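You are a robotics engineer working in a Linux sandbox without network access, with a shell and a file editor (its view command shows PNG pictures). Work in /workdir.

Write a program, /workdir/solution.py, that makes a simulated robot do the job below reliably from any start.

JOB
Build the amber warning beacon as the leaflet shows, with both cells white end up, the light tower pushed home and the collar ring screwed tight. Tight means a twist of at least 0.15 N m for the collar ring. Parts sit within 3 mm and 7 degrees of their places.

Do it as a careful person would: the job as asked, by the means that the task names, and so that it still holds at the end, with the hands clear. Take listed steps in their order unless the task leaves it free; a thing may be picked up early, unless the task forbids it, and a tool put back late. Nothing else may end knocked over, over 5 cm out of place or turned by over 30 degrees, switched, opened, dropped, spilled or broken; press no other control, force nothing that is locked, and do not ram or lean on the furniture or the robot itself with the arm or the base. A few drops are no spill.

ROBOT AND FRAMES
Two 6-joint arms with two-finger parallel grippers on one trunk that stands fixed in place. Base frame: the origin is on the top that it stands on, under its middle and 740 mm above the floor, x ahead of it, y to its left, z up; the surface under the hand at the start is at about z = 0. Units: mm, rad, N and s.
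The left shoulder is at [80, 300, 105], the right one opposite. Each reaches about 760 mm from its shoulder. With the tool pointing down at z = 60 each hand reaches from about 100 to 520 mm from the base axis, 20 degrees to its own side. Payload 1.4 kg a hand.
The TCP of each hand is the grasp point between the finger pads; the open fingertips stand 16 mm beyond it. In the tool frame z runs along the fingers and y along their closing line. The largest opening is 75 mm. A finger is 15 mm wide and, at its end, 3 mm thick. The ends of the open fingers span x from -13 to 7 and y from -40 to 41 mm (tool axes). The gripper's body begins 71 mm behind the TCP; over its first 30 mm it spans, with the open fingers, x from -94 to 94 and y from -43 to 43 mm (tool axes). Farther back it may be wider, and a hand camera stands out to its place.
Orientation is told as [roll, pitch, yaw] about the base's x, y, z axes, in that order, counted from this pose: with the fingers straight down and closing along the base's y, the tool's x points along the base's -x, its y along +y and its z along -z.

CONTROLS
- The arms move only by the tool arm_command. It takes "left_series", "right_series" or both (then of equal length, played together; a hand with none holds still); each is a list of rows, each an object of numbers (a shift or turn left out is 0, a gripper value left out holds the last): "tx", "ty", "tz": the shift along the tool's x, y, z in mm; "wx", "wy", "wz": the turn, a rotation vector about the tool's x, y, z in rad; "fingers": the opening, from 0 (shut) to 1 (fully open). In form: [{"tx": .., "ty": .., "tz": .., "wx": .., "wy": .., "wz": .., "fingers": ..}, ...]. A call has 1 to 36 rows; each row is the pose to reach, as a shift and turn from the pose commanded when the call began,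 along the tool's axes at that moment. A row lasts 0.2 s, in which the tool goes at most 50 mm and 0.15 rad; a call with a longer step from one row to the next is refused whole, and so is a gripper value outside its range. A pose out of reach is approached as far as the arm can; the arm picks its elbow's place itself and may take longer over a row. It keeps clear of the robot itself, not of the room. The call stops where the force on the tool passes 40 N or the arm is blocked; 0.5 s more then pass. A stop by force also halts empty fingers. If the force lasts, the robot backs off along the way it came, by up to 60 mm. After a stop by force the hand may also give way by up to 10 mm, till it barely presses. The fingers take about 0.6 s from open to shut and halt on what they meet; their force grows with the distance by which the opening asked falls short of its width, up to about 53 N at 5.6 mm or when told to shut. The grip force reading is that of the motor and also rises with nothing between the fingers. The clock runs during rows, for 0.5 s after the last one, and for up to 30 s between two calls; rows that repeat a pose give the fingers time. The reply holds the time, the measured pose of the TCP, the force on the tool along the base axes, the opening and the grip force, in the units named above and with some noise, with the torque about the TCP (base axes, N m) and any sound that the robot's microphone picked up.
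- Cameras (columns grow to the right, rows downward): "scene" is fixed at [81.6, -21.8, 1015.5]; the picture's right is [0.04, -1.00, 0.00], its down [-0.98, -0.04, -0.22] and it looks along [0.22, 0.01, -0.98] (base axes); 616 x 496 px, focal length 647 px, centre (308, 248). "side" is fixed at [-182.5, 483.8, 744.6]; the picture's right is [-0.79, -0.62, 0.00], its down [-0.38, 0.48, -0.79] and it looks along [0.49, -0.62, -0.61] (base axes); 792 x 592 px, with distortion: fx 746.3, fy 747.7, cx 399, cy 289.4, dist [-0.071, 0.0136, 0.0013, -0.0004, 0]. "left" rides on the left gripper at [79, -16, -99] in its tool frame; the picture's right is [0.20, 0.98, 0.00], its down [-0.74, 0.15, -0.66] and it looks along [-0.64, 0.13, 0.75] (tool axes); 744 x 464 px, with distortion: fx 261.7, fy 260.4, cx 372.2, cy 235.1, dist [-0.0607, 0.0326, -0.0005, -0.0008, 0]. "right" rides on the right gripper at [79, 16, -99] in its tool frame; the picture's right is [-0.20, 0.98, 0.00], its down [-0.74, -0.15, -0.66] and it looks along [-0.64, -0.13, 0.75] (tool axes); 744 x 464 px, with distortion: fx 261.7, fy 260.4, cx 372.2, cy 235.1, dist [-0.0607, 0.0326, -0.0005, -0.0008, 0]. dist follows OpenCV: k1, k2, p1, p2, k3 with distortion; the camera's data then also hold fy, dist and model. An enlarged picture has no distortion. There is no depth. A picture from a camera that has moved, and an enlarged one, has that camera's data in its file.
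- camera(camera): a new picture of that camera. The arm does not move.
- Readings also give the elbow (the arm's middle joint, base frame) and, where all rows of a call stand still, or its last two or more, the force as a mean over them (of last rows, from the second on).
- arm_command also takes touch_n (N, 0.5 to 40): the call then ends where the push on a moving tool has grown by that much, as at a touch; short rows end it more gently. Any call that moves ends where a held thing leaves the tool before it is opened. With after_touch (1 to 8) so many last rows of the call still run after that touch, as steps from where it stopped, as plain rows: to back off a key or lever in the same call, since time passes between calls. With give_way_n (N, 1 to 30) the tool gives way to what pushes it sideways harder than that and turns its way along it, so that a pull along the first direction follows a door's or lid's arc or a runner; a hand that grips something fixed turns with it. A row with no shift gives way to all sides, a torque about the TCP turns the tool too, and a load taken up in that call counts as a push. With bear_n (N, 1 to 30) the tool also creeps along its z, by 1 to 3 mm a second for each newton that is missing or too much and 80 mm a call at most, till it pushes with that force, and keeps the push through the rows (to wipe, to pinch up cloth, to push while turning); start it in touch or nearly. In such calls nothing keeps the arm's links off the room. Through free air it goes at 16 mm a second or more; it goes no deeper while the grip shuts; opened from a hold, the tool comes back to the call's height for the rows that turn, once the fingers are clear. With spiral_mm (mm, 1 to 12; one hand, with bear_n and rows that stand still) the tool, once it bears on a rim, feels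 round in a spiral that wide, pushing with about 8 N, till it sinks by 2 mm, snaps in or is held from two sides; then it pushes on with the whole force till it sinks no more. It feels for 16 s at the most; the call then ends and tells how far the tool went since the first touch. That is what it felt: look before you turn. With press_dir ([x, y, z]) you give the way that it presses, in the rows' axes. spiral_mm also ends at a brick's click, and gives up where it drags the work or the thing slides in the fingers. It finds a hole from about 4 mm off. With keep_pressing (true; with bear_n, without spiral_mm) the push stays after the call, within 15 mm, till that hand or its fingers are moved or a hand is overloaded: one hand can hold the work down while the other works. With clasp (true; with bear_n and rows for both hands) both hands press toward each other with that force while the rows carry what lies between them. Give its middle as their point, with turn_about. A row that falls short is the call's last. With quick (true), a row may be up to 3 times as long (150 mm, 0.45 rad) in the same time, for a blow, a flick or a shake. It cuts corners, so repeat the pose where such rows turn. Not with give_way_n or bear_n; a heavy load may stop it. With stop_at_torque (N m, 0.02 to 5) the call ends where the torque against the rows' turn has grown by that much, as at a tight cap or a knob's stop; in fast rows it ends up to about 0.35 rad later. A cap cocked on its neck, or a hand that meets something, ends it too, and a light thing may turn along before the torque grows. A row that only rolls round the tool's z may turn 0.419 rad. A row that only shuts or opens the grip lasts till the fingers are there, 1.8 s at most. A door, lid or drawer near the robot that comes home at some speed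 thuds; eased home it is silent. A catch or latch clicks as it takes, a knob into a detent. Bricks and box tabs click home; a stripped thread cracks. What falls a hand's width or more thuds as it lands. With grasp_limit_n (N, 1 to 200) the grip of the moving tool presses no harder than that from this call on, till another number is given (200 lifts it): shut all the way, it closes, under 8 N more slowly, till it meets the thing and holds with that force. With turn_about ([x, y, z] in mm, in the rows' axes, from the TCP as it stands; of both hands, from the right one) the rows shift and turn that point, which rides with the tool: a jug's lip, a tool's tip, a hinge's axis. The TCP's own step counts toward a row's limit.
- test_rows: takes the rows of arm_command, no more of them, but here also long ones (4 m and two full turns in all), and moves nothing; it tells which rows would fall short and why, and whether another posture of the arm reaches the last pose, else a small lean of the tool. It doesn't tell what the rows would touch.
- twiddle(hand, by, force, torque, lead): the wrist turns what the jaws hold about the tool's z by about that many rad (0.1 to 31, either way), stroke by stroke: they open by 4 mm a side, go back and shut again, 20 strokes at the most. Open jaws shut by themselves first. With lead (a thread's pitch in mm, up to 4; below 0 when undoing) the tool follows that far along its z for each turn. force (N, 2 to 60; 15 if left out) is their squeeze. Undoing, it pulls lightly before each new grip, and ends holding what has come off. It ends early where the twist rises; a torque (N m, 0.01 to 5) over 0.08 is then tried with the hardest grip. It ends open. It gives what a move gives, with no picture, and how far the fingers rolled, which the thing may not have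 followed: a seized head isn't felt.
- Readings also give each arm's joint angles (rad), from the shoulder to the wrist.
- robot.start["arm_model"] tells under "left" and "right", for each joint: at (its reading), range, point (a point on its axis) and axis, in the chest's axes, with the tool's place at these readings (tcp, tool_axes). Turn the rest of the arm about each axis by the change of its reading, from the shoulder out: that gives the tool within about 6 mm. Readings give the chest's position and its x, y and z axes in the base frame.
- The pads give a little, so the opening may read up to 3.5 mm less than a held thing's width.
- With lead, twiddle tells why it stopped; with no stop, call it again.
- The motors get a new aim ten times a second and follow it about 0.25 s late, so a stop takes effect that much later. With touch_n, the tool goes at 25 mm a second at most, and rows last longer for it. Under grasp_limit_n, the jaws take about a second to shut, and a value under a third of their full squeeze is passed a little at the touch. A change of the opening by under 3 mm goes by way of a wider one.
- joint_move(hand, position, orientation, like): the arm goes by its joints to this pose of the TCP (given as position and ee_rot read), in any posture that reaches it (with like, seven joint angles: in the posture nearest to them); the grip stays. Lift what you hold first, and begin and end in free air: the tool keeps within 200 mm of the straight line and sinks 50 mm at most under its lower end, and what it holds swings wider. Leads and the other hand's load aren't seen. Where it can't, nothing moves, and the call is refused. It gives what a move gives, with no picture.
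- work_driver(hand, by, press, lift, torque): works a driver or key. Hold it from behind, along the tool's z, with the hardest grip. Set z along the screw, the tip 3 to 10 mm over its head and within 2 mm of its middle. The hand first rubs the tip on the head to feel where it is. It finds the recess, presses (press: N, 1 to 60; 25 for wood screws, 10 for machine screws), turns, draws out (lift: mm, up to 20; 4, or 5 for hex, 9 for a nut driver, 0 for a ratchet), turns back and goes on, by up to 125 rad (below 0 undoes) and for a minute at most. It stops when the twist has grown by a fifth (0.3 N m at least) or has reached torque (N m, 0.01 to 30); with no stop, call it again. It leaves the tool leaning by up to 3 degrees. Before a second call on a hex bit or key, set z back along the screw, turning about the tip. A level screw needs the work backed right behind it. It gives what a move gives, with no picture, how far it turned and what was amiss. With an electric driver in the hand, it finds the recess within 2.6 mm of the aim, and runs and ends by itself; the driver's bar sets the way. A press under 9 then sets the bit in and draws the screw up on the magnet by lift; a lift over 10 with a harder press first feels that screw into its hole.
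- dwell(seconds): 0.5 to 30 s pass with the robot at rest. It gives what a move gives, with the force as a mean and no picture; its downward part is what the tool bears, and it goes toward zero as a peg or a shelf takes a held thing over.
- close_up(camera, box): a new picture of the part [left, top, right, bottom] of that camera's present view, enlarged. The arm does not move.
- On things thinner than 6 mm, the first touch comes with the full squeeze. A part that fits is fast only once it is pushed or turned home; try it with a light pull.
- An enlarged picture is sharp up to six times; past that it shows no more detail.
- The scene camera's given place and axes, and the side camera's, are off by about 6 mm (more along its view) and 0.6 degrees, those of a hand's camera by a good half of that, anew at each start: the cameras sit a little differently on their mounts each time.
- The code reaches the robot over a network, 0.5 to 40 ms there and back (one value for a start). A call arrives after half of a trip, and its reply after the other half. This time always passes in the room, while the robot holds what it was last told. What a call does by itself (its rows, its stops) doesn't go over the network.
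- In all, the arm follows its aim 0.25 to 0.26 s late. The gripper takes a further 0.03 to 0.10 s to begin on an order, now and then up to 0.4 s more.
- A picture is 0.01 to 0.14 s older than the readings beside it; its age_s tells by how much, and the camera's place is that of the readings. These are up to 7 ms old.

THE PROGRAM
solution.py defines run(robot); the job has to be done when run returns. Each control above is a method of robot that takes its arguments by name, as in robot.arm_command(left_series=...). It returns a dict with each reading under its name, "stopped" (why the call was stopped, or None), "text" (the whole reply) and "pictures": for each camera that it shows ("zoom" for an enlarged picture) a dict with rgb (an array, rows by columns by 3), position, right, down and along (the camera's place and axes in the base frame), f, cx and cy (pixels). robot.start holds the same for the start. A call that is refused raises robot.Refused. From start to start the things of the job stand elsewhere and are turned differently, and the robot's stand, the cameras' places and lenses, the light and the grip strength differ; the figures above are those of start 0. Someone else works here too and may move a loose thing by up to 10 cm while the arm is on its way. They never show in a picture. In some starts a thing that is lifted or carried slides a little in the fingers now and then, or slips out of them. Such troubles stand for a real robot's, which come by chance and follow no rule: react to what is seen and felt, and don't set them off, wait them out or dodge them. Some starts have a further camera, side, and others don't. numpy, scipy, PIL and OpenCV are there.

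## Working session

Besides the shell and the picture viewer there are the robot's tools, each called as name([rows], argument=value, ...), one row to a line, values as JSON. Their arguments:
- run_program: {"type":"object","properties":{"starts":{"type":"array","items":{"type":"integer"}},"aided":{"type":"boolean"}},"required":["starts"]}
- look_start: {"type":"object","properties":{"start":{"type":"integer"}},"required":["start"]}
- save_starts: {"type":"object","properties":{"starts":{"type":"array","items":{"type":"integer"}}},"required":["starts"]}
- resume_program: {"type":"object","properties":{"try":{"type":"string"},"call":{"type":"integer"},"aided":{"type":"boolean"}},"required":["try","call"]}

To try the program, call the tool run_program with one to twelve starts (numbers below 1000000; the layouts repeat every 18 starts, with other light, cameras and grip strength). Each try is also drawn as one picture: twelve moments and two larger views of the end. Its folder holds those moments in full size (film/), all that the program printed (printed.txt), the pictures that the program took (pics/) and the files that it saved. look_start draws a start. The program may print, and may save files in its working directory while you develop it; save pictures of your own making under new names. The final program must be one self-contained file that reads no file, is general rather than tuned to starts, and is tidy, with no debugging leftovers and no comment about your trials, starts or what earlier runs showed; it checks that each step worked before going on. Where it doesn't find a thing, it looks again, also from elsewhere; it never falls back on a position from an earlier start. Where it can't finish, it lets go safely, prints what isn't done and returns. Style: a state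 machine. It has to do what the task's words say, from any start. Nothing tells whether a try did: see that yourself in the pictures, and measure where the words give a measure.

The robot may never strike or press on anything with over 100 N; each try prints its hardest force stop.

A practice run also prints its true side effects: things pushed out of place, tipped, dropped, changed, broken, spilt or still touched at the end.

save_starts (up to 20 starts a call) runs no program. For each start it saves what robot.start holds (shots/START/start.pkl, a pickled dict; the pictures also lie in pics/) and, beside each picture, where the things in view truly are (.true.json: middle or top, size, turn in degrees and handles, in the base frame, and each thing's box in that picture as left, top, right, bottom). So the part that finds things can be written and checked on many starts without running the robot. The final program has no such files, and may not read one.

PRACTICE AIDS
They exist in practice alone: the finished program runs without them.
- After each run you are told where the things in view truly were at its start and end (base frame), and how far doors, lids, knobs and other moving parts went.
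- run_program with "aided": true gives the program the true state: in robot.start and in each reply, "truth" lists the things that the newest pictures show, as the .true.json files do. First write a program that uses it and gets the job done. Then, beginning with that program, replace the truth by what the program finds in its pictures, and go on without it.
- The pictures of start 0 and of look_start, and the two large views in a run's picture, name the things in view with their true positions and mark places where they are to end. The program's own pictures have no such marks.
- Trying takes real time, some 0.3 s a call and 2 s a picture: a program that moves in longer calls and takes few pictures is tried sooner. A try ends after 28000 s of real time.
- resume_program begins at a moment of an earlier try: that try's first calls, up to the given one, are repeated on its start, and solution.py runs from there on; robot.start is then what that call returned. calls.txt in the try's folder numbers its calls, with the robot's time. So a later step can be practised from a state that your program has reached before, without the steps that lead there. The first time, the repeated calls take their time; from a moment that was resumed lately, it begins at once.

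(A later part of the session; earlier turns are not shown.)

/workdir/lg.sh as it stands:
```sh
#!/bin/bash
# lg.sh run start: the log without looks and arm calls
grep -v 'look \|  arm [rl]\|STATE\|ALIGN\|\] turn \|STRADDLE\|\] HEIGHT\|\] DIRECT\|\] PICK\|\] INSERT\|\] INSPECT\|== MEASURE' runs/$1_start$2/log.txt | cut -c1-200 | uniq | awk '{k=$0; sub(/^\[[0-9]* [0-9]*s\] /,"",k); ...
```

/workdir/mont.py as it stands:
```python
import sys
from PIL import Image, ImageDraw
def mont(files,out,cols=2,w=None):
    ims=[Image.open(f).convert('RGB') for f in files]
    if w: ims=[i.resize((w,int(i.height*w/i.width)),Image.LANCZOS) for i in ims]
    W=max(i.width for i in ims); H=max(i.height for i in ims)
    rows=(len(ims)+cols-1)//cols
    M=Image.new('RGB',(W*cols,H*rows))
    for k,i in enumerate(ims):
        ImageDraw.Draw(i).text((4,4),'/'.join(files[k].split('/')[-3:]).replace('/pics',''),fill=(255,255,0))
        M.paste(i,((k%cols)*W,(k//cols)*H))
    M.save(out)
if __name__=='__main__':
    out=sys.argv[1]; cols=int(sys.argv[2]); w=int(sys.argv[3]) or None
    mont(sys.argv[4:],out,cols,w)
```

View /workdir/pics/m1.png

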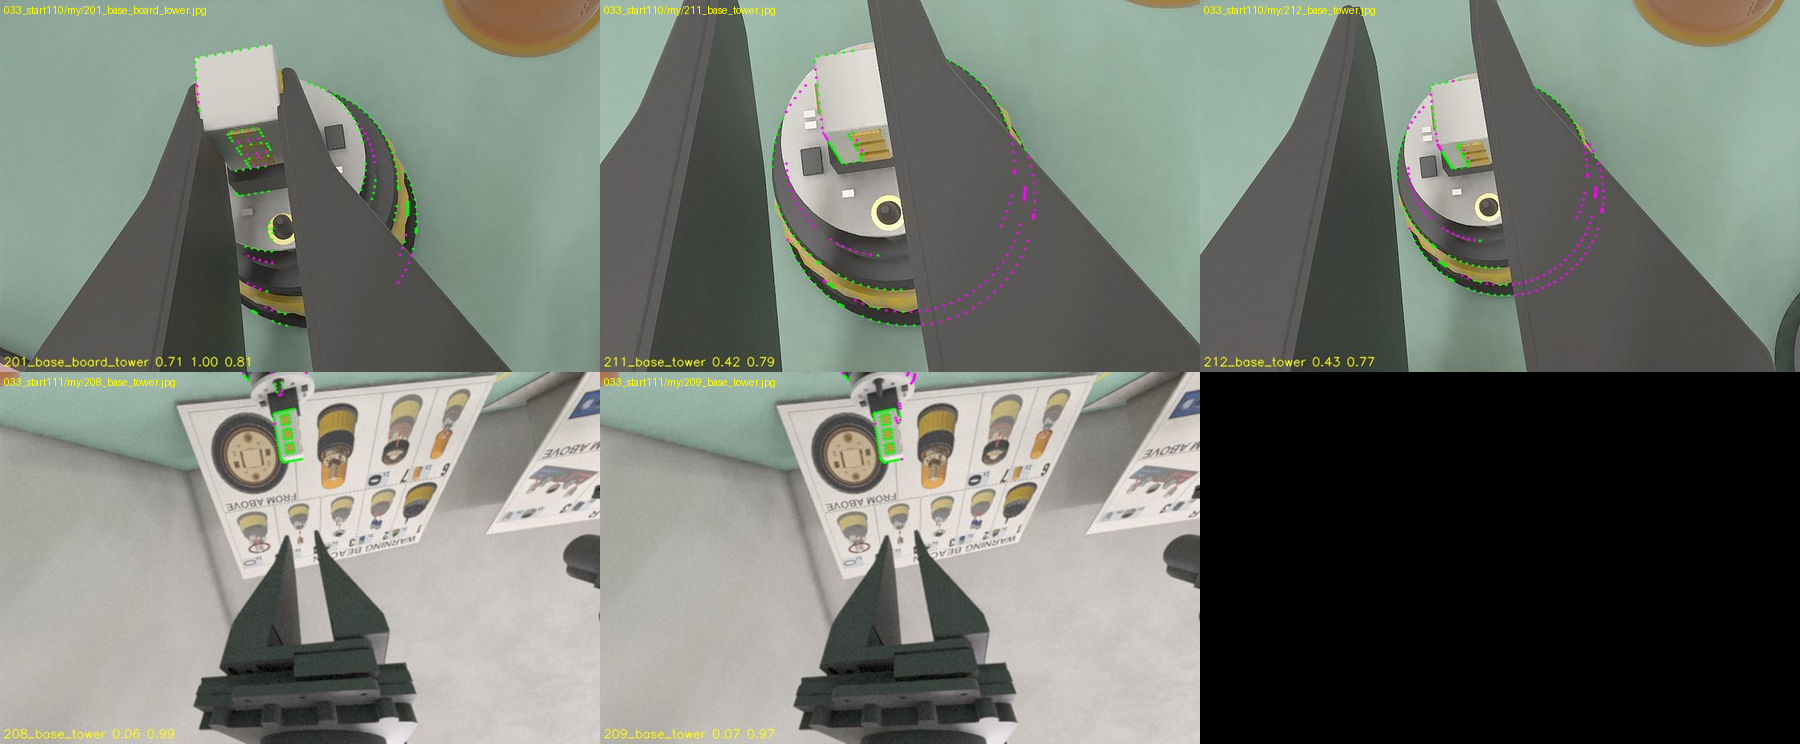

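```bash
cd /workdir && cat src/20_vision.py && sed -n 1,151p src/10_shapes.py
```

```text
# ---------------------------------------------------------------- pictures and fitting

RAY_STEPS = np.r_[np.arange(0.6, 6, 0.6), np.arange(6, 36, 1.2), np.arange(36, 120, 3.0)]
TURN_STEP = 12 * DEG
CUE_WEIGHTS = np.array(list(CUES.values()), np.float32)


def camera_pose(picture):
    axes = np.array([picture["right"], picture["down"], picture["along"]], float).T
    return frame(picture["position"], orthonormal(axes))


class View:
    """A picture with the pose of its camera and the things, as (shape, pose), that may hide others in it."""

    def __init__(self, picture, pose=None, screens=()):
        self.rgb = picture["rgb"].astype(np.float32)
        self.logs = np.log(cv2.GaussianBlur(self.rgb, (0, 0), 1.0) + 12)
        self.size = np.array(self.rgb.shape[1::-1])
        self.pose = camera_pose(picture) if pose is None else pose
        self.focal = np.array([picture["f"], picture.get("fy", picture["f"])], float)
        self.centre = np.array([picture["cx"], picture["cy"]], float) - 0.5
        self.dist = np.array(picture.get("dist", np.zeros(5)), float)
        self.screens = list(screens)

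    @property
    def eye(self):
        return self.pose[:3, 3]

    def project(self, points):
        local = apply(inverse(self.pose), points)
        flat = np.clip(local[..., :2] / np.maximum(local[..., 2:], 1e-3), -3, 3)
        square = (flat ** 2).sum(-1, keepdims=True)
        return flat * (1 + self.dist[0] * square + self.dist[1] * square ** 2) * self.focal + self.centre

    def on_plane(self, pixels, z):
        seen = flat = (np.asarray(pixels, float) - self.centre) / self.focal
        for _ in range(6):
            square = (flat ** 2).sum(-1, keepdims=True)
            flat = seen / (1 + self.dist[0] * square + self.dist[1] * square ** 2)
        rays = np.concatenate([flat, np.ones_like(flat[..., :1])], -1) @ self.pose[:3, :3].T
        return self.eye + rays * (z - self.eye[2]) / np.minimum(rays[..., 2:], -1e-3)

    def scale(self, point):
        """Pixels per mm at a point."""
        return self.focal[0] / max(apply(inverse(self.pose), point)[2], 1.0)

    def holds(self, pixels, margin=3):
        return ((pixels > margin) & (pixels < self.size - 1 - margin)).all(-1)

    def hidden(self, points, screens):
        rays = points[:, None] + RAY_STEPS[:, None] * unit(self.eye - points)[:, None]
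        covered = np.zeros(len(points), bool)
        for shape, pose in screens:
            covered |= (shape.distance(apply(inverse(pose), rays)) < -0.12).any(1)
        return covered

    def read(self, image, pixels):
        pixels = pixels.astype(np.float32)
        return cv2.remap(image, pixels[..., 0], pixels[..., 1], cv2.INTER_LINEAR, borderMode=cv2.BORDER_REPLICATE)


class Trace:
    """The points of a shape's edges that a view shows, with their places and normals in the picture."""

    def __init__(self, view, shape, pose, chosen=None):
        points, tangents, sides, keep = shape.sample(apply(inverse(pose), view.eye))
        points = apply(pose, points)
        if chosen is None:
            chosen = np.flatnonzero(keep)
            chosen = chosen[~view.hidden(points[chosen], [(shape, pose)] + view.screens)]
        self.chosen, self.points, self.cues = chosen, points[chosen], shape.cues[chosen]
        self.pixels = view.project(self.points)
        ahead = unit(view.project(self.points + 0.1 * tangents[chosen] @ pose[:3, :3].T) - self.pixels)
        inward = view.project(self.points + 0.1 * unit(sides[chosen]) @ pose[:3, :3].T) - self.pixels
        normals = ahead[:, ::-1] * [1, -1]
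        self.normals = normals * np.sign((normals * inward).sum(1))[:, None]


def find_edges(view, trace, reach):
    """For each traced point: how far along its normal the picture's edge lies, and how strong that edge is."""
    half = int(np.ceil(reach)) + 4
    offsets = np.arange(-half, half + 1)
    along = trace.normals[:, ::-1] * [1, -1]
    pixels = trace.pixels[:, None] + offsets[:, None] * trace.normals[:, None]
    colours = np.mean([view.read(view.rgb, pixels + k * along[:, None]) for k in (-2, -1, 0, 1, 2)], 0)
    signal = (np.log(colours + 12) * CUE_WEIGHTS[trace.cues][:, None]).sum(-1)
    rise = 3 * ndimage.gaussian_filter1d(signal, 1.2, axis=1, order=1, mode="nearest")
    peaks = (rise >= np.roll(rise, 1, 1)) & (rise >= np.roll(rise, -1, 1)) & (np.abs(offsets) <= half - 4)
    merit = np.where(peaks, np.tanh(rise / 0.4), -1) * np.exp(-(offsets / reach) ** 2)
    best, rows = merit.argmax(1).clip(4, 2 * half - 4), np.arange(len(merit))
    window = colours[rows[:, None], best[:, None] + np.arange(-4, 5)]
    step = window[:, 6] - window[:, 2]
    slopes = np.maximum((np.diff(window, axis=1) * step[:, None]).sum(-1), 0) ** 2
    slopes *= [0.2, 0.8, 1, 1, 1, 1, 0.8, 0.2]
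    fine = (slopes * np.arange(-3.5, 4)).sum(1) / np.maximum(slopes.sum(1), 1e-6)
    strength = np.where(merit[rows, best] > 0, rise[rows, best], 0) * view.holds(trace.pixels)
    return offsets[best] + fine, strength


class Fit:
    """A fitted pose, the share of edge points that were met, and the pose's information matrix."""

    def __init__(self, pose, quality=0.0, count=0, information=None):
        self.pose, self.quality, self.count = pose, quality, count
        self.information = np.zeros((6, 6)) if information is None else information


def fit(view, shape, pose, spread, reach=2.0):
    """Draws a shape's edges onto those of the picture. `spread` tells how well the pose is known: six
    deviations (shift and turn, base axes) or their covariance; `reach` is the first search range in mm."""
    spread = np.asarray(spread, float)
    prior = np.diag(1 / spread ** 2) if spread.ndim == 1 else np.linalg.inv(spread)
    if not shape.period:
        prior[3:, 3:] += 1e6 * np.outer(pose[:3, 2], pose[:3, 2])
    scale, start, chosen = view.scale(pose[:3, 3]), pose, None
    ranges = np.geomspace(max(reach * scale, 2.5), max(0.3 * scale, 2.0), 7)
    for turn, span in enumerate(ranges):
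        trace = Trace(view, shape, pose, None if turn in (0, 3) else chosen)
        chosen = trace.chosen
        if len(chosen) < 8:
            return Fit(start)
        gaps, strength = find_edges(view, trace, span)
        arms = trace.points - pose[:3, 3]
        moves = [np.broadcast_to(axis, arms.shape) for axis in np.eye(3)] + [np.cross(axis, arms) for axis in np.eye(3)]
        jacobian = np.stack([((view.project(trace.points + 1e-3 * move) - trace.pixels) * trace.normals).sum(1) / 1e-3
                             for move in moves], 1)
        trust = np.clip((strength - 0.05) / 0.25, 0, 1)
        twist, drift = np.zeros(6), twist_to(start, pose)
        for width in np.geomspace(span, max(span / 4, 0.9), 5):
            weights = trust / (1 + ((gaps - jacobian @ twist) / width) ** 2) ** 2 / (2 * width) ** 2
            information = (jacobian.T * weights) @ jacobian
            twist = np.linalg.solve(information + prior, (jacobian.T * weights) @ gaps - prior @ drift)
        pose = nudged(pose, twist)
    met = (np.abs(gaps - jacobian @ twist) < max(0.22 * scale, 1.2)) & (strength > 0.12)
    shown = view.holds(trace.pixels)
    return Fit(pose, met.sum() / max(shown.sum(), 0.5 * len(shown)), int(met.sum()), information)


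def search(view, shape, pose, radius, grain=1.5):
    """Slides a shape over the picture, by up to `radius` mm on the level; gives the best few (score, pose)."""
    trace = Trace(view, shape, pose)
    if len(trace.chosen) < 8:
        return [(-1.0, pose)]
    centre = trace.points.mean(0)
    scale = view.scale(centre)
    gap = max(grain * scale * 0.8, 1.0)
    steps = np.arange(-np.ceil(radius / grain), np.ceil(radius / grain) + 1) * grain
    shifts = np.array([(x, y, 0) for x in steps for y in steps if np.hypot(x, y) <= radius + 1e-6])
    slides = view.project(centre + shifts) - view.project(centre)
    some = slice(None, None, max(1, len(trace.chosen) // 110))
    pixels, normals = trace.pixels[some] + slides[:, None], gap * trace.normals[some]
    contrast = view.read(view.logs, pixels + normals) - view.read(view.logs, pixels - normals)
    scores = (np.tanh((contrast * CUE_WEIGHTS[trace.cues[some]]).sum(-1) / 0.5) * view.holds(pixels)).mean(1)
    peaks = []
    while len(peaks) < 3 and scores.max() > -1:
        best = shifts[scores.argmax()]
        peaks.append((float(scores.max()), shifted(pose, best)))
        scores[np.linalg.norm(shifts - best, axis=1) < 2.1 * grain] = -1
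    return peaks


def find(view, shape, pose, doubt):
    """Searches for a shape as far from `pose` as the covariance `doubt` allows, and fits it."""
    radius = 3 * np.sqrt(max(doubt[0, 0], doubt[1, 1]))
    period = 2 * np.pi if tilt_of(pose) > 1 else shape.period
    counts = np.minimum([2, 2, 3] * np.sqrt(np.diag(doubt)[3:]), [0.5, 0.5, period / 2]) // TURN_STEP
    rolls, pitches, yaws = (np.arange(-count, count + 1) * TURN_STEP for count in counts)
    turns = {*itertools.product(rolls, pitches, [0.0]), *itertools.product([0.0], [0.0], yaws)}
    guesses = [nudged(pose, np.r_[0, 0, 0, turn]) for turn in sorted(turns)]
    found = [peak for guess in guesses for peak in search(view, shape, guess, radius, np.clip(radius / 10, 0.8, 2.5))]
    guesses = [guess for _, guess in sorted(found, key=first, reverse=True)[:1 + int(min(radius / 4, 4))]] + [pose]
    guesses = [fit(view, shape, guess, doubt, np.clip(radius / 5, 1.5, 3)).pose for guess in guesses]
    return max((fit(view, shape, guess, doubt, 1.0) for guess in guesses), key=lambda result: result.quality)


# ---------------------------------------------------------------- shapes

# What tells the two sides of an edge apart: weights on the logarithms of red, green and blue.
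CUES = {
    "dark": (-0.5, -0.5, -0.5),
    "faint": (-1.5, -1.5, -1.5),
    "light": (0.5, 0.5, 0.5),
    "white": (3.0, -2.0, 0.5),
    "yellow": (0.5, 0.5, -1.0),
    "blue": (-1.0, 0.0, 1.0),
    "red": (1.5, -1.5, 0.0),
    "amber": (1.5, -0.5, -1.0),
}
SIDES = {"in": (-1, 0), "out": (1, 0), "up": (0, 1), "down": (0, -1)}
CELL = 4.0
GRID = np.stack(np.meshgrid(np.arange(-60, 720, CELL), np.arange(-800, 700, CELL), [0.0], indexing="ij"), -1)[:, :, 0]


class Rim:
    """A level circle. Its cue colour lies to `side`; `arc` may keep only the half near to or far from the eye, and
    `steep` may keep it only for an eye that is, or is not, nearly overhead."""

    def __init__(self, radius, z, cue, side="in", arc=None, at=(0, 0), steep=None):
        self.radius, self.centre, self.cue, self.side, self.arc = radius, np.array([*at, z], float), cue, side, arc
        self.steep = steep
        self.count = int(np.clip(2 * np.pi * radius / 1.4, 16, 90))

    def sample(self, eye):
        angles = (np.arange(self.count) + 0.5) * 2 * np.pi / self.count
        radial = np.stack([np.cos(angles), np.sin(angles), 0 * angles], 1)
        points = self.centre + self.radius * radial
        facing = (unit((eye - points) * [1, 1, 0]) * radial).sum(1)
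        keep = {None: np.ones(self.count, bool), "near": facing > 0.12, "far": facing < 0.0}[self.arc]
        keep &= self.steep in (None, unit(eye - self.centre)[2] > 0.93)
        outward, upward = SIDES[self.side]
        return points, np.cross(UP, radial), outward * radial + upward * UP, keep


class Flank:
    """The two outlines of an upright cylinder or cone, from (radius, z) `low` to `high`."""

    def __init__(self, low, high, cue, at=(0, 0)):
        self.low, self.high, self.cue, self.at = low, high, cue, np.array([*at, 0], float)
        self.count = int(np.clip(abs(high[1] - low[1]) / 1.4, 2, 24))

    def sample(self, eye):
        (r0, z0), (r1, z1) = self.low, self.high
        slope = (r1 - r0) / (z1 - z0)
        away = eye - self.at
        cosine = (r0 + slope * (away[2] - z0)) / max(np.hypot(*away[:2]), 1e-6)
        angles = np.arctan2(away[1], away[0]) + np.repeat([-1, 1], self.count) * np.arccos(np.clip(cosine, -1, 1))
        radial = np.stack([np.cos(angles), np.sin(angles), 0 * angles], 1)
        heights = np.tile((np.arange(self.count) + 0.5) / self.count, 2)[:, None] * (z1 - z0)
        points = self.at + (r0 + slope * heights) * radial + (z0 + heights) * UP
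        return points, unit(UP + slope * radial), -radial, np.full(len(points), abs(cosine) < 0.95)


class Line:
    """A straight edge with its cue colour toward `side`; it counts only where the eye sees the face `shown`
    and does not see the face `hidden` (both are outward normals)."""

    def __init__(self, start, end, cue, side, shown=None, hidden=None):
        self.start, self.end, self.side = np.array(start, float), np.array(end, float), np.array(side, float)
        self.cue, self.shown, self.hidden = cue, shown, hidden
        self.count = int(np.clip(norm(self.end - self.start) / 1.4, 2, 24))

    def sample(self, eye):
        along = self.end - self.start
        points = self.start + (np.arange(self.count)[:, None] + 0.5) / self.count * along
        sight = unit(eye - self.start - along / 2)
        keep = ((self.shown is None or sight @ self.shown > 0.15)
                and (self.hidden is None or sight @ self.hidden < 0.02))
        ones = np.ones((self.count, 1))
        return points, ones * unit(along), ones * self.side, np.full(self.count, keep)


def outline(corners, cue, shown):
    """The edges of a flat polygon filled with the cue colour."""
    corners = np.array(corners, float)
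    return [Line(a, b, cue, corners.mean(0) - (a + b) / 2, shown=np.array(shown, float))
            for a, b in zip(corners, np.roll(corners, -1, 0))]


def box_outline(low, high, cue):
    """The edges of a box, each counted where it parts a face that is seen from one that is not."""
    bounds, axes, edges = np.array([low, high], float), np.eye(3), []
    for face, other in itertools.permutations(range(3), 2):
        along = 3 - face - other
        for i, j in itertools.product((0, 1), repeat=2):
            ends = np.zeros((2, 3))
            ends[:, face], ends[:, other], ends[:, along] = bounds[i, face], bounds[j, other], bounds[:, along]
            shown, hidden = (2 * i - 1) * axes[face], (2 * j - 1) * axes[other]
            edges.append(Line(*ends, cue, -hidden, shown, hidden))
    return edges


class Tube:
    """An upright solid of revolution with straight walls."""

    def __init__(self, radius, z0, z1, bore=0.0, at=(0, 0)):
        self.radius, self.z0, self.z1, self.bore, self.at = radius, z0, z1, bore, at

    def distance(self, points):
        r = np.hypot(points[..., 0] - self.at[0], points[..., 1] - self.at[1])
        sideways = np.maximum(r - self.radius, self.bore - r) if self.bore else r - self.radius
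        return np.maximum(sideways, np.maximum(self.z0 - points[..., 2], points[..., 2] - self.z1))


class Box:
    def __init__(self, low, high):
        self.low, self.high = np.array(low, float), np.array(high, float)

    def distance(self, points):
        return np.maximum(self.low - points, points - self.high).max(-1)


class Relief:
    """What stands on the marked cells of the table's grid: up to `height`, leaning away from the free cells."""

    def __init__(self, marked, height, lean=0.0):
        self.gaps = CELL * (ndimage.distance_transform_edt(~marked) - ndimage.distance_transform_edt(marked))
        self.height, self.lean = height, lean

    def distance(self, points):
        gaps, z = self.gaps[cells_at(points)], points[..., 2]
        return np.maximum(gaps * np.cos(self.lean) + z * np.sin(self.lean), z - self.height)


def cells_at(points):
    index = np.rint((points[..., :2] - GRID[0, 0, :2]) / CELL).astype(int)
    return tuple(np.moveaxis(np.clip(index, 0, np.array(GRID.shape[:2]) - 1), -1, 0))


class Shape:
    """The edges by which a thing is recognised, the solids that it fills, and the turn about its z after which
    it looks the same again (0 for a round thing)."""

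    def __init__(self, edges, solids, period=0.0):
        self.edges, self.solids, self.period = edges, solids, period
        if edges:
            samples = [edge.sample(np.array([300.0, 0, 300]))[0] for edge in edges]
            self.cues = np.concatenate([[list(CUES).index(edge.cue)] * len(points) for edge, points in zip(edges, samples)])
            self.cloud = np.vstack(samples)[::3]

    def distance(self, points):
        return np.min([solid.distance(points) for solid in self.solids], 0)

    def sample(self, eye):
        return [np.concatenate(column) for column in zip(*(edge.sample(eye) for edge in self.edges))]
```

```bash
cd /workdir && cat src/30_arm.py
```

```text
# ---------------------------------------------------------------- the arms

TOOL_DOWN = np.diag([-1.0, 1.0, -1.0])
UPPER_ARM, FOREARM, WRIST, HAND = 264.0, np.array([-60.0, 0, 245.0]), 74.0, np.array([44.0, 0, 166.2])
FULL_OPENING, FINGERTIP, MAX_ROWS, NO_LIMIT = 75.0, 16.0, 36, 200
STIFFNESS = np.array([80.0, 80.0, 80.0, 10.0, 10.0, 10.0])
# Along a finger: z, the x of its slanting back edge, and its thickness. Its straight front edge is at x = 7.
FINGER_Z = np.array([-76, -62, -52, -45, -33, -10, 16.0])
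FINGER_BACK = np.array([-96, -94, -64, -56, -45, -27.5, -4.7])
FINGER_THICKNESS = np.array([27, 27, 24.5, 21.6, 16.7, 7.3, 2.9])
# How far an arm may be off: six joint zeros, a shift and turn of its foot, a shift and turn of its tool.
ARM_ERRORS = np.r_[[3 * DEG] * 6, [15.0] * 3, [1.2 * DEG] * 3, [1.5] * 3, [0.4 * DEG] * 3]


class Fingers:
    """Both fingers at one opening, as a solid in the tool frame, grown by `margin`."""

    def __init__(self, opening, margin):
        self.opening, self.margin = opening, margin

    def distance(self, points):
        x, y, z = points[..., 0], np.abs(points[..., 1]) - self.opening / 2, points[..., 2]
        return np.max([x - 7, np.interp(z, FINGER_Z, FINGER_BACK) - x, -y, y - np.interp(z, FINGER_Z, FINGER_THICKNESS),
                       z - FINGERTIP], 0) - self.margin


def finger_shape(opening):
    edges = []
    for k in (-1, 1):
        def at(x, y, z):
            return x, k * (opening / 2 + y), z
        edges += [Line(at(7, 3.22, 14), at(7.2, 7.32, -9.5), "dark", (0, -k, 0)),
                  Line(at(7.2, 8.15, -12.5), at(7.5, 21.6, -45), "dark", (0, -k, 0)),
                  Line(at(5.5, 0, 15.7), at(-3.2, 0, 15.7), "dark", -UP), Line(at(7, 1, 16), at(7, 1.8, 16), "dark", -UP),
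                  Line(at(-6.2, 0, 14.3), at(-31, 0.86, -14), "dark", (1, 0, -0.5))]
    return Shape(edges, [Fingers(opening, -1.5)], np.pi)


@functools.lru_cache(None)
def hand_spheres(opening, side):
    """The gripper and its camera as rows of x, y, z and radius in the tool frame."""
    rows = []
    for z, k in itertools.product((16, 13, 10, 6, 2, -3, -10, -18, -26, -35, -45, -54, -62), (-1, 1)):
        back, thickness = np.interp(z, FINGER_Z, FINGER_BACK), np.interp(z, FINGER_Z, FINGER_THICKNESS)
        for x in np.linspace(back, 7, 2 + int((7 - back) / (3.0 if z > 0 else 9.0))):
            rows += [(x, k * (opening / 2 + y), z, 0) for y in (0, thickness)]
    wide = max(opening / 2 + 13, 30)
    rows += [(x, y, -85, 15) for x in np.linspace(-83, 0, 5) for y in np.linspace(-wide, wide, 5)]
    rows += [(-50, 0, -120, 44), (-44, 0, -160, 38), (87, 17 if side == "right" else -17, -108, 21)]
    rows += [(x, 0, -122, 16) for x in (5, 30, 55)]
    return np.array(rows, float)


def cross_matrix(v):
    return np.array([[0, -v[2], v[1]], [v[2], 0, -v[0]], [-v[1], v[0], 0]])


class Arm:
    """One arm. Joint angles are as read; poses are true ones, as far as `errors` is calibrated."""

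    def __init__(self, link, side):
        self.link, self.side = link, side
        start = link.reply
        model = start["arm_model"][side]
        self.foot = np.array(start["chest position"]) + [*model["point"][0][:2], 0]
        self.limits = np.array(model["range"])[[0, 1, 3, 4, 5, 6]]
        self.limits[4] -= np.pi / 2
        if side == "left":
            self.limits[0] = -self.limits[0, ::-1]
        self.errors = np.zeros(18)
        self.command, self.lag = self.reading, np.zeros(6)
        self.home = self.idle = self.joints
        self.picture = start["pictures"][side]
        self.mount = inverse(self.reading) @ camera_pose(self.picture)
        self.held, self.calibrated = None, False

    @property
    def reading(self):
        roll, pitch, yaw = self.link.reply[self.side + "_ee_rot"]
        turn = rot([0, 0, yaw]) @ rot([0, pitch, 0]) @ rot([roll, 0, 0])
        return frame(self.link.reply[self.side + "_position"], turn @ TOOL_DOWN)

    @property
    def joints(self):
        return self.solve(self.reading, strict=False)

    @property
    def opening(self):
        return self.link.reply[self.side + "_width"]

    @property
    def grip_force(self):
        return self.link.reply[self.side + "_gripper_force"]

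    @property
    def pose(self):
        return self.pose_at(self.joints)

    @property
    def camera(self):
        return self.pose @ self.mount

    @property
    def handicap(self):
        """What it adds to the cost of a plan to use this arm."""
        return 0.0 if self.calibrated else 3.0

    def outline(self, q):
        """The arm at these joint angles, in a few spheres."""
        hand = hand_spheres(FULL_OPENING, self.side)[::4]
        return np.vstack([np.c_[apply(self.pose_at(q), hand[:, :3]), hand[:, 3] + 5], self.link_spheres(q)])

    def lookout(self, swing, radius):
        """The joint angles at which the hand points down from well above the table."""
        return self.solve(upright(self.foot * [1, 1, 0], swing * DEG) @ frame([radius, 0, 150], TOOL_DOWN))

    def chain(self, q):
        """The ideal arm: its tool pose, and each joint's axis and a point on it."""
        x, y = np.eye(3)[:2]
        base = rot(UP * q[0])
        upper, fore, wrist = (base @ rot(y * angle) for angle in np.cumsum(q[1:4]))
        tool = wrist @ rot(x * q[4]) @ rot(UP * q[5])
        points = np.cumsum([self.foot, 20 * base[:, 0], UPPER_ARM * upper[:, 2], fore @ FOREARM, WRIST * wrist[:, 2],
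                            0 * UP], 0)
        axes = np.array([UP, base[:, 1], base[:, 1], base[:, 1], wrist[:, 0], tool[:, 2]])
        return frame(points[5] + tool @ HAND, tool), axes, points

    def solve(self, pose, strict=True):
        """The ideal arm's joints for a tool pose; None where it is out of reach, if strict."""
        wrist = pose[:3, 3] - pose[:3, :3] @ HAND - self.foot
        swing = np.arctan2(wrist[1], wrist[0])
        local = rot(-UP * swing) @ pose[:3, :3]
        pitch = np.arctan2(local[0, 2], local[2, 2])
        out, high = np.hypot(*wrist[:2]) - 20 - WRIST * np.sin(pitch), wrist[2] - WRIST * np.cos(pitch)
        fore = norm(FOREARM)
        cosine = (out ** 2 + high ** 2 - UPPER_ARM ** 2 - fore ** 2) / (2 * UPPER_ARM * fore)
        if strict and abs(cosine) > 0.93:
            return None
        bend = np.arccos(np.clip(cosine, -1, 1))
        shoulder = np.arctan2(out, high) - np.arctan2(fore * np.sin(bend), UPPER_ARM + fore * np.cos(bend))
        elbow = bend - np.arctan2(FOREARM[0], FOREARM[2])
        return np.array([swing, shoulder, elbow, wrapped(pitch - shoulder - elbow),
                         np.arcsin(np.clip(-local[1, 2], -1, 1)), np.arctan2(local[1, 0], local[1, 1])])

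    def corrections(self):
        foot = nudged(frame(self.foot), self.errors[6:12]) @ frame(-self.foot)
        return foot, nudged(np.eye(4), self.errors[12:])

    def pose_at(self, q):
        foot, tool = self.corrections()
        return foot @ self.chain(q + self.errors[:6])[0] @ tool

    def joints_for(self, pose, margin=0.0):
        """The readings at which the tool truly has this pose, or None where that is beyond the arm."""
        foot, tool = self.corrections()
        true = self.solve(inverse(foot) @ pose @ inverse(tool))
        if true is None:
            return None
        q = true - self.errors[:6]
        return q if min(self.slack(q), self.slack(true)) >= margin else None

    def slack(self, q):
        return min((q - self.limits[:, 0]).min(), (self.limits[:, 1] - q).min())

    def error_jacobian(self, q, point):
        """How a point that rides with the tool is shifted and turned by each of the arm's errors."""
        pose, axes, points = self.chain(q + self.errors[:6])
        blocks = [np.vstack([np.cross(axes, point - points).T, axes.T])]
        for turn, origin in ((np.eye(3), self.foot), (pose[:3, :3], pose[:3, 3])):
            blocks.append(np.block([[turn, -cross_matrix(point - origin) @ turn], [np.zeros((3, 3)), turn]]))
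        return np.hstack(blocks)

    def link_spheres(self, q):
        _, axes, points = self.chain(q + self.errors[:6])
        points = apply(self.corrections()[0], points)
        centres = [*np.linspace(points[1], points[2], 6)[1:], *np.linspace(points[2], points[3], 6)[1:],
                   (points[3] + points[4]) / 2 - 40 * axes[4], points[4] - 40 * axes[4]]
        return np.c_[centres, np.full(len(centres), 42.0)]

    def effort(self, a, b, stride, swing):
        """How many rows it takes from one posture to another, at `stride` mm and `swing` rad a row."""
        poses = [self.chain(q)[0] for q in np.linspace(a, b, 5)]
        twists = np.array([twist_to(*pair) for pair in zip(poses, poses[1:])])
        return int(4 * max(np.linalg.norm(twists[:, :3], axis=1).max() / stride,
                           np.linalg.norm(twists[:, 3:], axis=1).max() / swing)) + 1

    @property
    def aim(self):
        """The posture that the arm was last told to take."""
        return self.solve(self.command, strict=False) + self.lag

    def play(self, path, fingers=None, adapt=True, **options):
        """Runs through these joint angles, a row each if it can, and tells why it was stopped, if it was. With
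        `adapt`, most of what the arm falls short by is made up for in the next call."""
        path = [q for a, b in zip([self.aim, *path], path) for q in np.linspace(a, b, self.effort(a, b, 46, 0.14) + 1)[1:]]
        for begin in range(0, len(path), MAX_ROWS):
            goals, rows = [self.chain(q - self.lag)[0] for q in path[begin:begin + MAX_ROWS]], []
            for goal in goals:
                step = inverse(self.command) @ goal
                rows.append(dict(zip(("tx", "ty", "tz", "wx", "wy", "wz"), map(float, (*step[:3, 3], *rotvec(step))))))
                if fingers is not None:
                    rows[-1]["fingers"] = float(np.clip(fingers / FULL_OPENING, 0, 1))
            stopped = self.link.call("arm_command", **{self.side + "_series": rows}, **options)["stopped"]
            self.command = self.chain(self.joints - self.lag)[0] if stopped else goals[-1]
            if stopped:
                return stopped
        if adapt:
            self.lag += 0.6 * np.clip(self.joints - path[-1], -0.02, 0.02)
        return None

    def sweep(self, waypoints, fingers=None):
        """Moves by the joints through these postures, at an easy pace."""
        path = [self.joints]
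        for q in waypoints:
            path += list(np.linspace(path[-1], q, self.effort(path[-1], q, 30, 0.12) + 1)[1:])
        if self.play(path[1:-1] + [path[-2] * 0.3 + path[-1] * 0.7, path[-1]], fingers):
            raise Setback(f"the {self.side} arm was stopped on its way")

    def straining(self, q, force, point, torque=0.0):
        """The aim at which the soft joints, held at `q`, push down on `point` and twist about the vertical."""
        _, axes, points = self.chain(q + self.errors[:6])
        levers = apply(inverse(self.corrections()[0]), point) - points
        return q + (np.cross(axes, levers) @ UP * -force / 1000 + axes @ UP * torque) / STIFFNESS

    def push(self, pose, force, point, rows=3):
        """Aims for a pose and, on top of that, pushes down on `point` with `force`."""
        q = self.joints_for(pose)
        if q is None or self.play([self.straining(q, force, point)] * rows, adapt=False):
            raise Setback(f"the {self.side} hand could not push")

    def line(self, goal, step):
        """The postures along a straight way to a pose, `step` mm apart."""
        start = self.pose
        twist = twist_to(start, goal)
        count = int(max(norm(twist[:3]) / step, norm(twist[3:]) / 0.1)) + 1
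        path = [self.joints_for(nudged(start, twist * (k + 1) / count)) for k in range(count)]
        if any(q is None for q in path):
            raise Setback(f"a pose is out of the {self.side} arm's reach")
        return path

    def glide(self, goal, step=12.0, tolerance=None, fingers=None):
        """Goes straight to a pose and, if a tolerance is given, corrects until it is that near. A soft thing that
        gives in the fingers may be reported as lost; the next look tells whether it is."""
        for _ in range(6):
            stopped = self.play(self.line(goal, step), fingers)
            if stopped and not (self.held and self.held.soft and "left the tool" in stopped):
                raise Setback(f"the {self.side} hand was stopped")
            if not stopped and (tolerance is None or norm(twist_to(self.pose, goal)[:3]) < tolerance):
                return

    def stay(self, rows=1, fingers=None, **options):
        return self.play([self.aim] * rows, fingers, adapt=False, **options)

    def open_to(self, opening):
        """Sets the fingers to an opening and waits for them."""
        for _ in range(3):
            if abs(self.opening - opening) > 1.2:
                self.stay(1, opening, grasp_limit_n=NO_LIMIT)

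    def rise(self, height, step=12.0):
        """Draws the hand straight up, by as much of `height` as the arm can."""
        for share in (1.0, 0.75, 0.5, 0.25):
            goal = shifted(self.pose, UP * height * share)
            if self.joints_for(goal, DEG) is not None:
                return self.glide(goal, step)

    def snap(self, points, pad):
        """An enlarged picture of these points, with `pad` mm to spare around them."""
        wide = View(self.picture, self.camera)
        pixels, spare = wide.project(points), pad * wide.scale(points.mean(0))
        low, high = pixels.min(0) - spare, pixels.max(0) + spare
        size = wide.size * np.clip(((high - low) / wide.size).max(), 1 / 5.9, 1)
        corner = np.clip((low + high - size) / 2, 0, wide.size - size)
        return View(self.link.close_up(self.side, [*corner, *(corner + size)]), self.camera)

    def find_fingers(self):
        """Corrects the camera's place on the hand by where it sees the open fingers."""
        shape, pose = finger_shape(self.opening), self.pose
        view = self.snap(apply(pose, shape.cloud[shape.cloud[:, 2] > -16]), 8)
        spread = np.r_[[5.0] * 3, [0.006] * 3]
        result = fit(view, shape, search(view, shape, pose, 9, 1.0)[0][1], spread, 3.0)
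        result = fit(view, shape, result.pose, spread, 1.0)
        if result.quality > 0.55:
            self.mount = inverse(result.pose) @ self.camera
        return result.quality > 0.55


class Link:
    """The way to the robot; keeps the newest readings."""

    def __init__(self, robot):
        self.robot, self.reply, self.sounds = robot, robot.start, []

    def call(self, control, **arguments):
        try:
            reply = getattr(self.robot, control)(**arguments)
        except self.robot.Refused as refusal:
            raise Setback(f"the robot refused a call: {refusal}") from refusal
        self.reply = {**self.reply, **reply}
        self.sounds += [line for line in reply["text"].splitlines() if line.startswith("heard")]
        return reply

    def close_up(self, camera, box):
        return self.call("close_up", camera=camera, box=[int(edge) for edge in box])["pictures"]["zoom"]

    def camera(self, camera):
        return self.call("camera", camera=camera)["pictures"][camera]
```

```bash
cd /workdir && sed -n '/^\[127 /,/^\[148 /p' runs/033_start111/log.txt | cut -c1-250 | grep -v STATE | tail -22; echo; ./lg.sh 033 112 | sed -n '5,40p'
```

```text
[133 204s]    arm r 2  F [-0.2, 0.0, -0.6] T [0.0, 0.01, -0.03] w 28.7 0.0  
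[134 205s]    arm r 1  F [0.1, 0.9, -0.2] T [-0.01, 0.01, 0.0] w 28.7 0.0  
[135 206s]    arm r 1  F [-0.2, -0.5, -0.6] T [-0.01, 0.0, 0.03] w 28.7 0.0  
[136 206s]    arm r 1  F [0.7, 0.7, -0.1] T [0.03, 0.01, 0.04] w 28.7 0.2  
[137 207s]    arm r 1  F [0.5, -0.2, -0.1] T [0.05, 0.02, -0.02] w 28.7 0.1  
[138 208s]    arm r 1  F [0.5, -0.3, -0.6] T [0.0, -0.06, -0.01] w 28.7 0.1  
[139 208s] look tower q 0.73 n 55 moved [-0.29  0.58 -0.37] [ 0.7  0.2 -0.2] sd [1.5 1.5 1.4] -> [277.8 -73.3   6.2] yaw 19.6 tilt 90.8
[140 210s]    arm r 2  F [-0.2, 0.3, -0.1] T [0.05, -0.02, 0.03] w 17.7 0.0  
[141 211s]    arm r 1 {'grasp_limit_n': 30} F [-0.4, 0.3, -0.8] T [-0.01, -0.02, -0.01] w 12.2 28.2  
[142 212s]    arm r 4  F [-0.5, 0.2, 0.2] T [0.04, 0.01, 0.01] w 12.2 29.6  
[143 212s] look tower q 0.64 n 38 moved [-0.53  1.82 -1.36] [0.9 0.6 0.6] sd [1.  2.4 2.5] -> [273.9 -73.3  28.3] yaw 19.7 tilt 91.4
[143 212s] look tower q 0.66 n 38 moved [-0.11  0.38 -0.18] [0.1 0.2 0. ] sd [4. 4. 4.] -> [273.8 -72.9  28.1] yaw 19.5 tilt 91.5
[143 212s] PUT_DOWN right 
[144 217s]    arm r 25  F [-0.4, -0.1, 0.5] T [0.03, 0.01, 0.01] w 0.0 0.6 stopped in row 17 (right hand): the held thing left the tool; the commanded pose is now the measured one stopped in row 17 (right hand): the held thing left the tool; the comm
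[144 217s] !! SETBACK fetch the right arm was stopped on its way | sweep:744 < travel:1066 < put_down:1777 < g:2252
[144 217s] == RECOVER tower
[145 218s]    arm r 2  F [0.6, 0.0, 0.6] T [0.03, 0.01, 0.0] w 16.9 0.0  
[146 219s]    arm r 1 {'grasp_limit_n': 200} F [-0.4, -1.2, -0.3] T [-0.02, 0.02, -0.04] w 16.9 0.1  
[146 219s] == MEASURE tower
[146 219s] INSPECT tower
[147 221s]    arm r 7  F [0.5, 0.1, -0.4] T [0.0, 0.05, 0.0] w 74.7 0.0  
[148 221s] look tower q 0.80 n 125 moved [28.22 -8.11  0.48] [-0.2  0.2 73.3] sd [12.2 12.1  1.5] -> [306.2 -81.7   7.1] yaw 92.6 tilt 90.1

[2 0s] == SEARCH cell
[9 0s] scan scene cpu 35 found [('base', 302, -388, 0.58), ('cell', 456, -198, 0.55), ('tower', 218, -392, 0.57), ('seal', 189, -187, 0.84), ('collar', 396, -345, 0.6)] lost ['cell', 'board', 'lens']
[17 34s] scan scene cpu 6 found [('cell', 402, -286, 0.57), ('board', 139, -473, 0.47), ('lens', 452, -445, 0.82)] lost []
[20 45s] CALIBRATE right base
[42 85s] == SITE cell
[42 85s] SITE 
[42 85s] site => None cpu 25.4
[42 85s] == FETCH cell
[42 85s] direct => (np.float64(0.47), ('right', 0, 3, False)) cpu 0.6
[60 129s] == FIT cell
[70 143s] == CHECK cell
[71 143s] == FETCH cell
[71 143s] direct => (np.float64(1.66), ('right', 0, 7, False)) cpu 1.2
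[87 158s] == FIT cell
[99 172s] == CHECK cell
[100 172s] == FETCH board
[100 172s] direct => (np.float64(0.57), ('right', (3, 0), 0, False)) cpu 0.1
[113 185s] == FIT board
[113 185s] !! SETBACK fit no clear way for the right arm | route:1054 < travel:1064 < insert:1813 < g:2252
[113 185s] == RECOVER board
[114 190s] == FIT board
[114 190s] !! SETBACK fit no clear way for the right arm | route:1054 < travel:1064 < insert:1813 < g:2252
[114 190s] == RECOVER board
[115 199s] == SET_ASIDE board
[115 199s] PUT_DOWN right 
[115 199s] !! SETBACK set_aside no clear way for the right arm | route:1054 < travel:1064 < put_down:1777 < g:2252
[115 199s] == RECOVER board
[115 199s] == FINISH board
[115 199s] END cpu 193
```

```bash
cd /workdir && sed -n '/^\[108 /,/^\[119 /p' runs/033_start113/log.txt | cut -c1-200 | grep -v STATE | tail -24; sed -n '/^\[80 /,/^\[87 /p' runs/033_start116/log.txt | cut -c1-200 | grep -v STATE | tail -16; python mont.py pics/m1.png 3 600 $(ls runs/033_start113/my/11[0-7]*.jpg | tail -3) $(ls runs/033_start116/my/08[0-6]*.jpg | tail -3) | tail -1
```

```text
[111 163s] look base q 0.87 n 260 moved [0.25 0.7  0.09] [ 0.  -0.1 -0.1] sd [1.4 1.4 1.4] -> [ 310.6 -284.8    0.1] yaw 32.7 tilt 0.2
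[111 163s] look cell q 0.75 n 61 moved [-0.65  0.09  0.33] [0.2 0.2 0. ] sd [2.5 0.6 2.5] -> [ 302.3 -289.7   56. ] yaw -57.6 tilt 0.4
[112 166s]    arm r 8  F [-3.9, -1.1, 11.7] T [-0.01, 0.05, 0.06] w 14.5 16.7  
[113 167s]    arm r 2  F [-0.1, 0.1, 1.6] T [0.0, 0.03, 0.03] w 19.5 0.0  
[114 167s]    arm r 1 {'grasp_limit_n': 200} F [0.8, -1.5, 0.8] T [-0.01, 0.03, 0.01] w 19.5 0.1  
[115 168s]    arm r 2  F [0.2, 0.1, -0.9] T [0.0, -0.01, 0.01] w 19.5 0.1  
[115 168s] == CHECK cell
[116 168s] look base q 0.81 n 277 moved [0.19 0.02 0.1 ] [-0.1 -0.  -0.1] sd [3.2 3.1 1.5] -> [ 310.5 -285.5    0.1] yaw 32.8 tilt 0.1
[116 168s] look cell q 0.16 n 13 moved [ 0.88  0.97 -0.25] [-0.6 -0.3  0. ] sd [1. 1. 2.] -> [ 303.7 -289.4   37.9] yaw -57.2 tilt 0.8
[116 168s] look cell q 0.27 n 26 moved [ -5.09 -11.04   0.76] [-17.2 -10.3  -0.8] sd [4. 4. 4.] -> [ 298.6 -300.5   38.6] yaw -58.0 tilt 20.8
[117 168s] look base q 0.82 n 282 moved [ 0.61 -0.04  0.09] [-0.  -0.1  0.1] sd [5.3 5.2 1.8] -> [ 311.  -285.5    0.1] yaw 32.8 tilt 0.1
[117 168s] look cell q 0.18 n 17 moved [-8.63 -3.43 -0.13] [ 0.1 -0.1  0. ] sd [5.1 5.1 2.2] -> [ 294.6 -293.9   38. ] yaw -57.2 tilt 0.2
[117 168s] look cell q 0.27 n 25 moved [ 5.12 -6.84  0.3 ] [-18.3 -11.2  -0.9] sd [4. 4. 4.] -> [ 299.7 -300.7   38.3] yaw -58.0 tilt 21.5
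[117 168s] !! SETBACK check the cell is not where it was expected | must_see:1683 < check:2125 < g:2301
[117 168s] == RECOVER cell
[118 172s]    arm r 1  F [-0.2, -0.6, -1.0] T [0.01, -0.03, 0.0] w 19.5 0.0  
[118 172s] == FETCH cell
[118 172s] DIRECT cell
[118 172s] direct => (inf, None) cpu 2.0
[118 172s] STAGED cell
[118 172s] staged => None cpu 2.1
[118 172s] !! SETBACK fetch no way to take the cell to its place | fetch:2078 < g:2301
[118 172s] == RECOVER cell
[119 177s]    arm r 1  F [0.2, -0.1, -1.2] T [0.0, 0.01, 0.0] w 19.5 0.1  
[80 145s] look base q 0.78 n 276 moved [ 0.46 -0.8  -0.17] [-0.1 -0.1  0. ] sd [1.5 1.5 1.5] -> [ 266.3 -181.8   -0.2] yaw 2.1 tilt 0.2
[80 145s] look cell q 0.81 n 65 moved [-0.27  0.16  0.77] [-0.1 -0.9 -0.1] sd [2.5 0.6 2.5] -> [ 275.4 -181.    57.7] yaw -42.9 tilt 1.1
[81 148s]    arm r 9  F [-0.8, -1.1, 9.3] T [-0.07, -0.05, 0.02] w 14.5 16.0  
[82 149s]    arm r 2  F [1.1, -0.1, 0.4] T [-0.01, 0.06, 0.02] w 19.4 0.2  
[83 150s]    arm r 1 {'grasp_limit_n': 200} F [0.2, 0.4, 0.5] T [0.0, 0.04, -0.01] w 19.4 0.1  
[84 151s]    arm r 3  F [-1.7, 0.9, -0.3] T [0.01, -0.05, -0.01] w 19.4 0.1  
[84 151s] == CHECK cell
[85 151s] look base q 0.74 n 267 moved [-0.6   0.35 -0.09] [-0.1  0.   0.4] sd [3.1 3.1 1.5] -> [ 265.3 -180.7   -0.1] yaw 2.4 tilt 0.1
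[85 151s] look cell q 0.17 n 14 moved [ 1.77 -0.07  0.01] [ 0.5  0.3 -0. ] sd [1. 1. 2.] -> [ 276.2 -180.3   37.9] yaw -42.6 tilt 0.5
[85 151s] look cell q 0.37 n 30 moved [-9.66 -4.22 -0.99] [-12.9 -12.4  -0. ] sd [4. 4. 4.] -> [ 266.6 -184.6   36.9] yaw -42.7 tilt 17.4
[86 151s] look base q 0.74 n 269 moved [-0.07 -0.03 -0.09] [-0.   0.  -0.6] sd [5.2 5.2 1.8] -> [ 265.6 -180.9   -0.1] yaw 1.6 tilt 0.0
[86 151s] look cell q 0.31 n 26 moved [-14.08   1.61   1.02] [-0.1 -0.5  0. ] sd [5.1 5.1 2.2] -> [ 260.8 -179.1   38.9] yaw -43.4 tilt 0.5
[86 151s] look cell q 0.44 n 39 moved [-0.82  0.23  4.2 ] [-0.4 -4.3  0. ] sd [4. 4. 4.] -> [ 259.9 -178.8   43.1] yaw -43.4 tilt 4.8
[86 151s] !! SETBACK check the cell is not where it was expected | must_see:1683 < check:2125 < g:2301
[86 151s] == RECOVER cell
[87 154s]    arm r 1  F [-0.7, 0.5, -0.3] T [-0.02, -0.04, -0.03] w 19.4 0.1  
```

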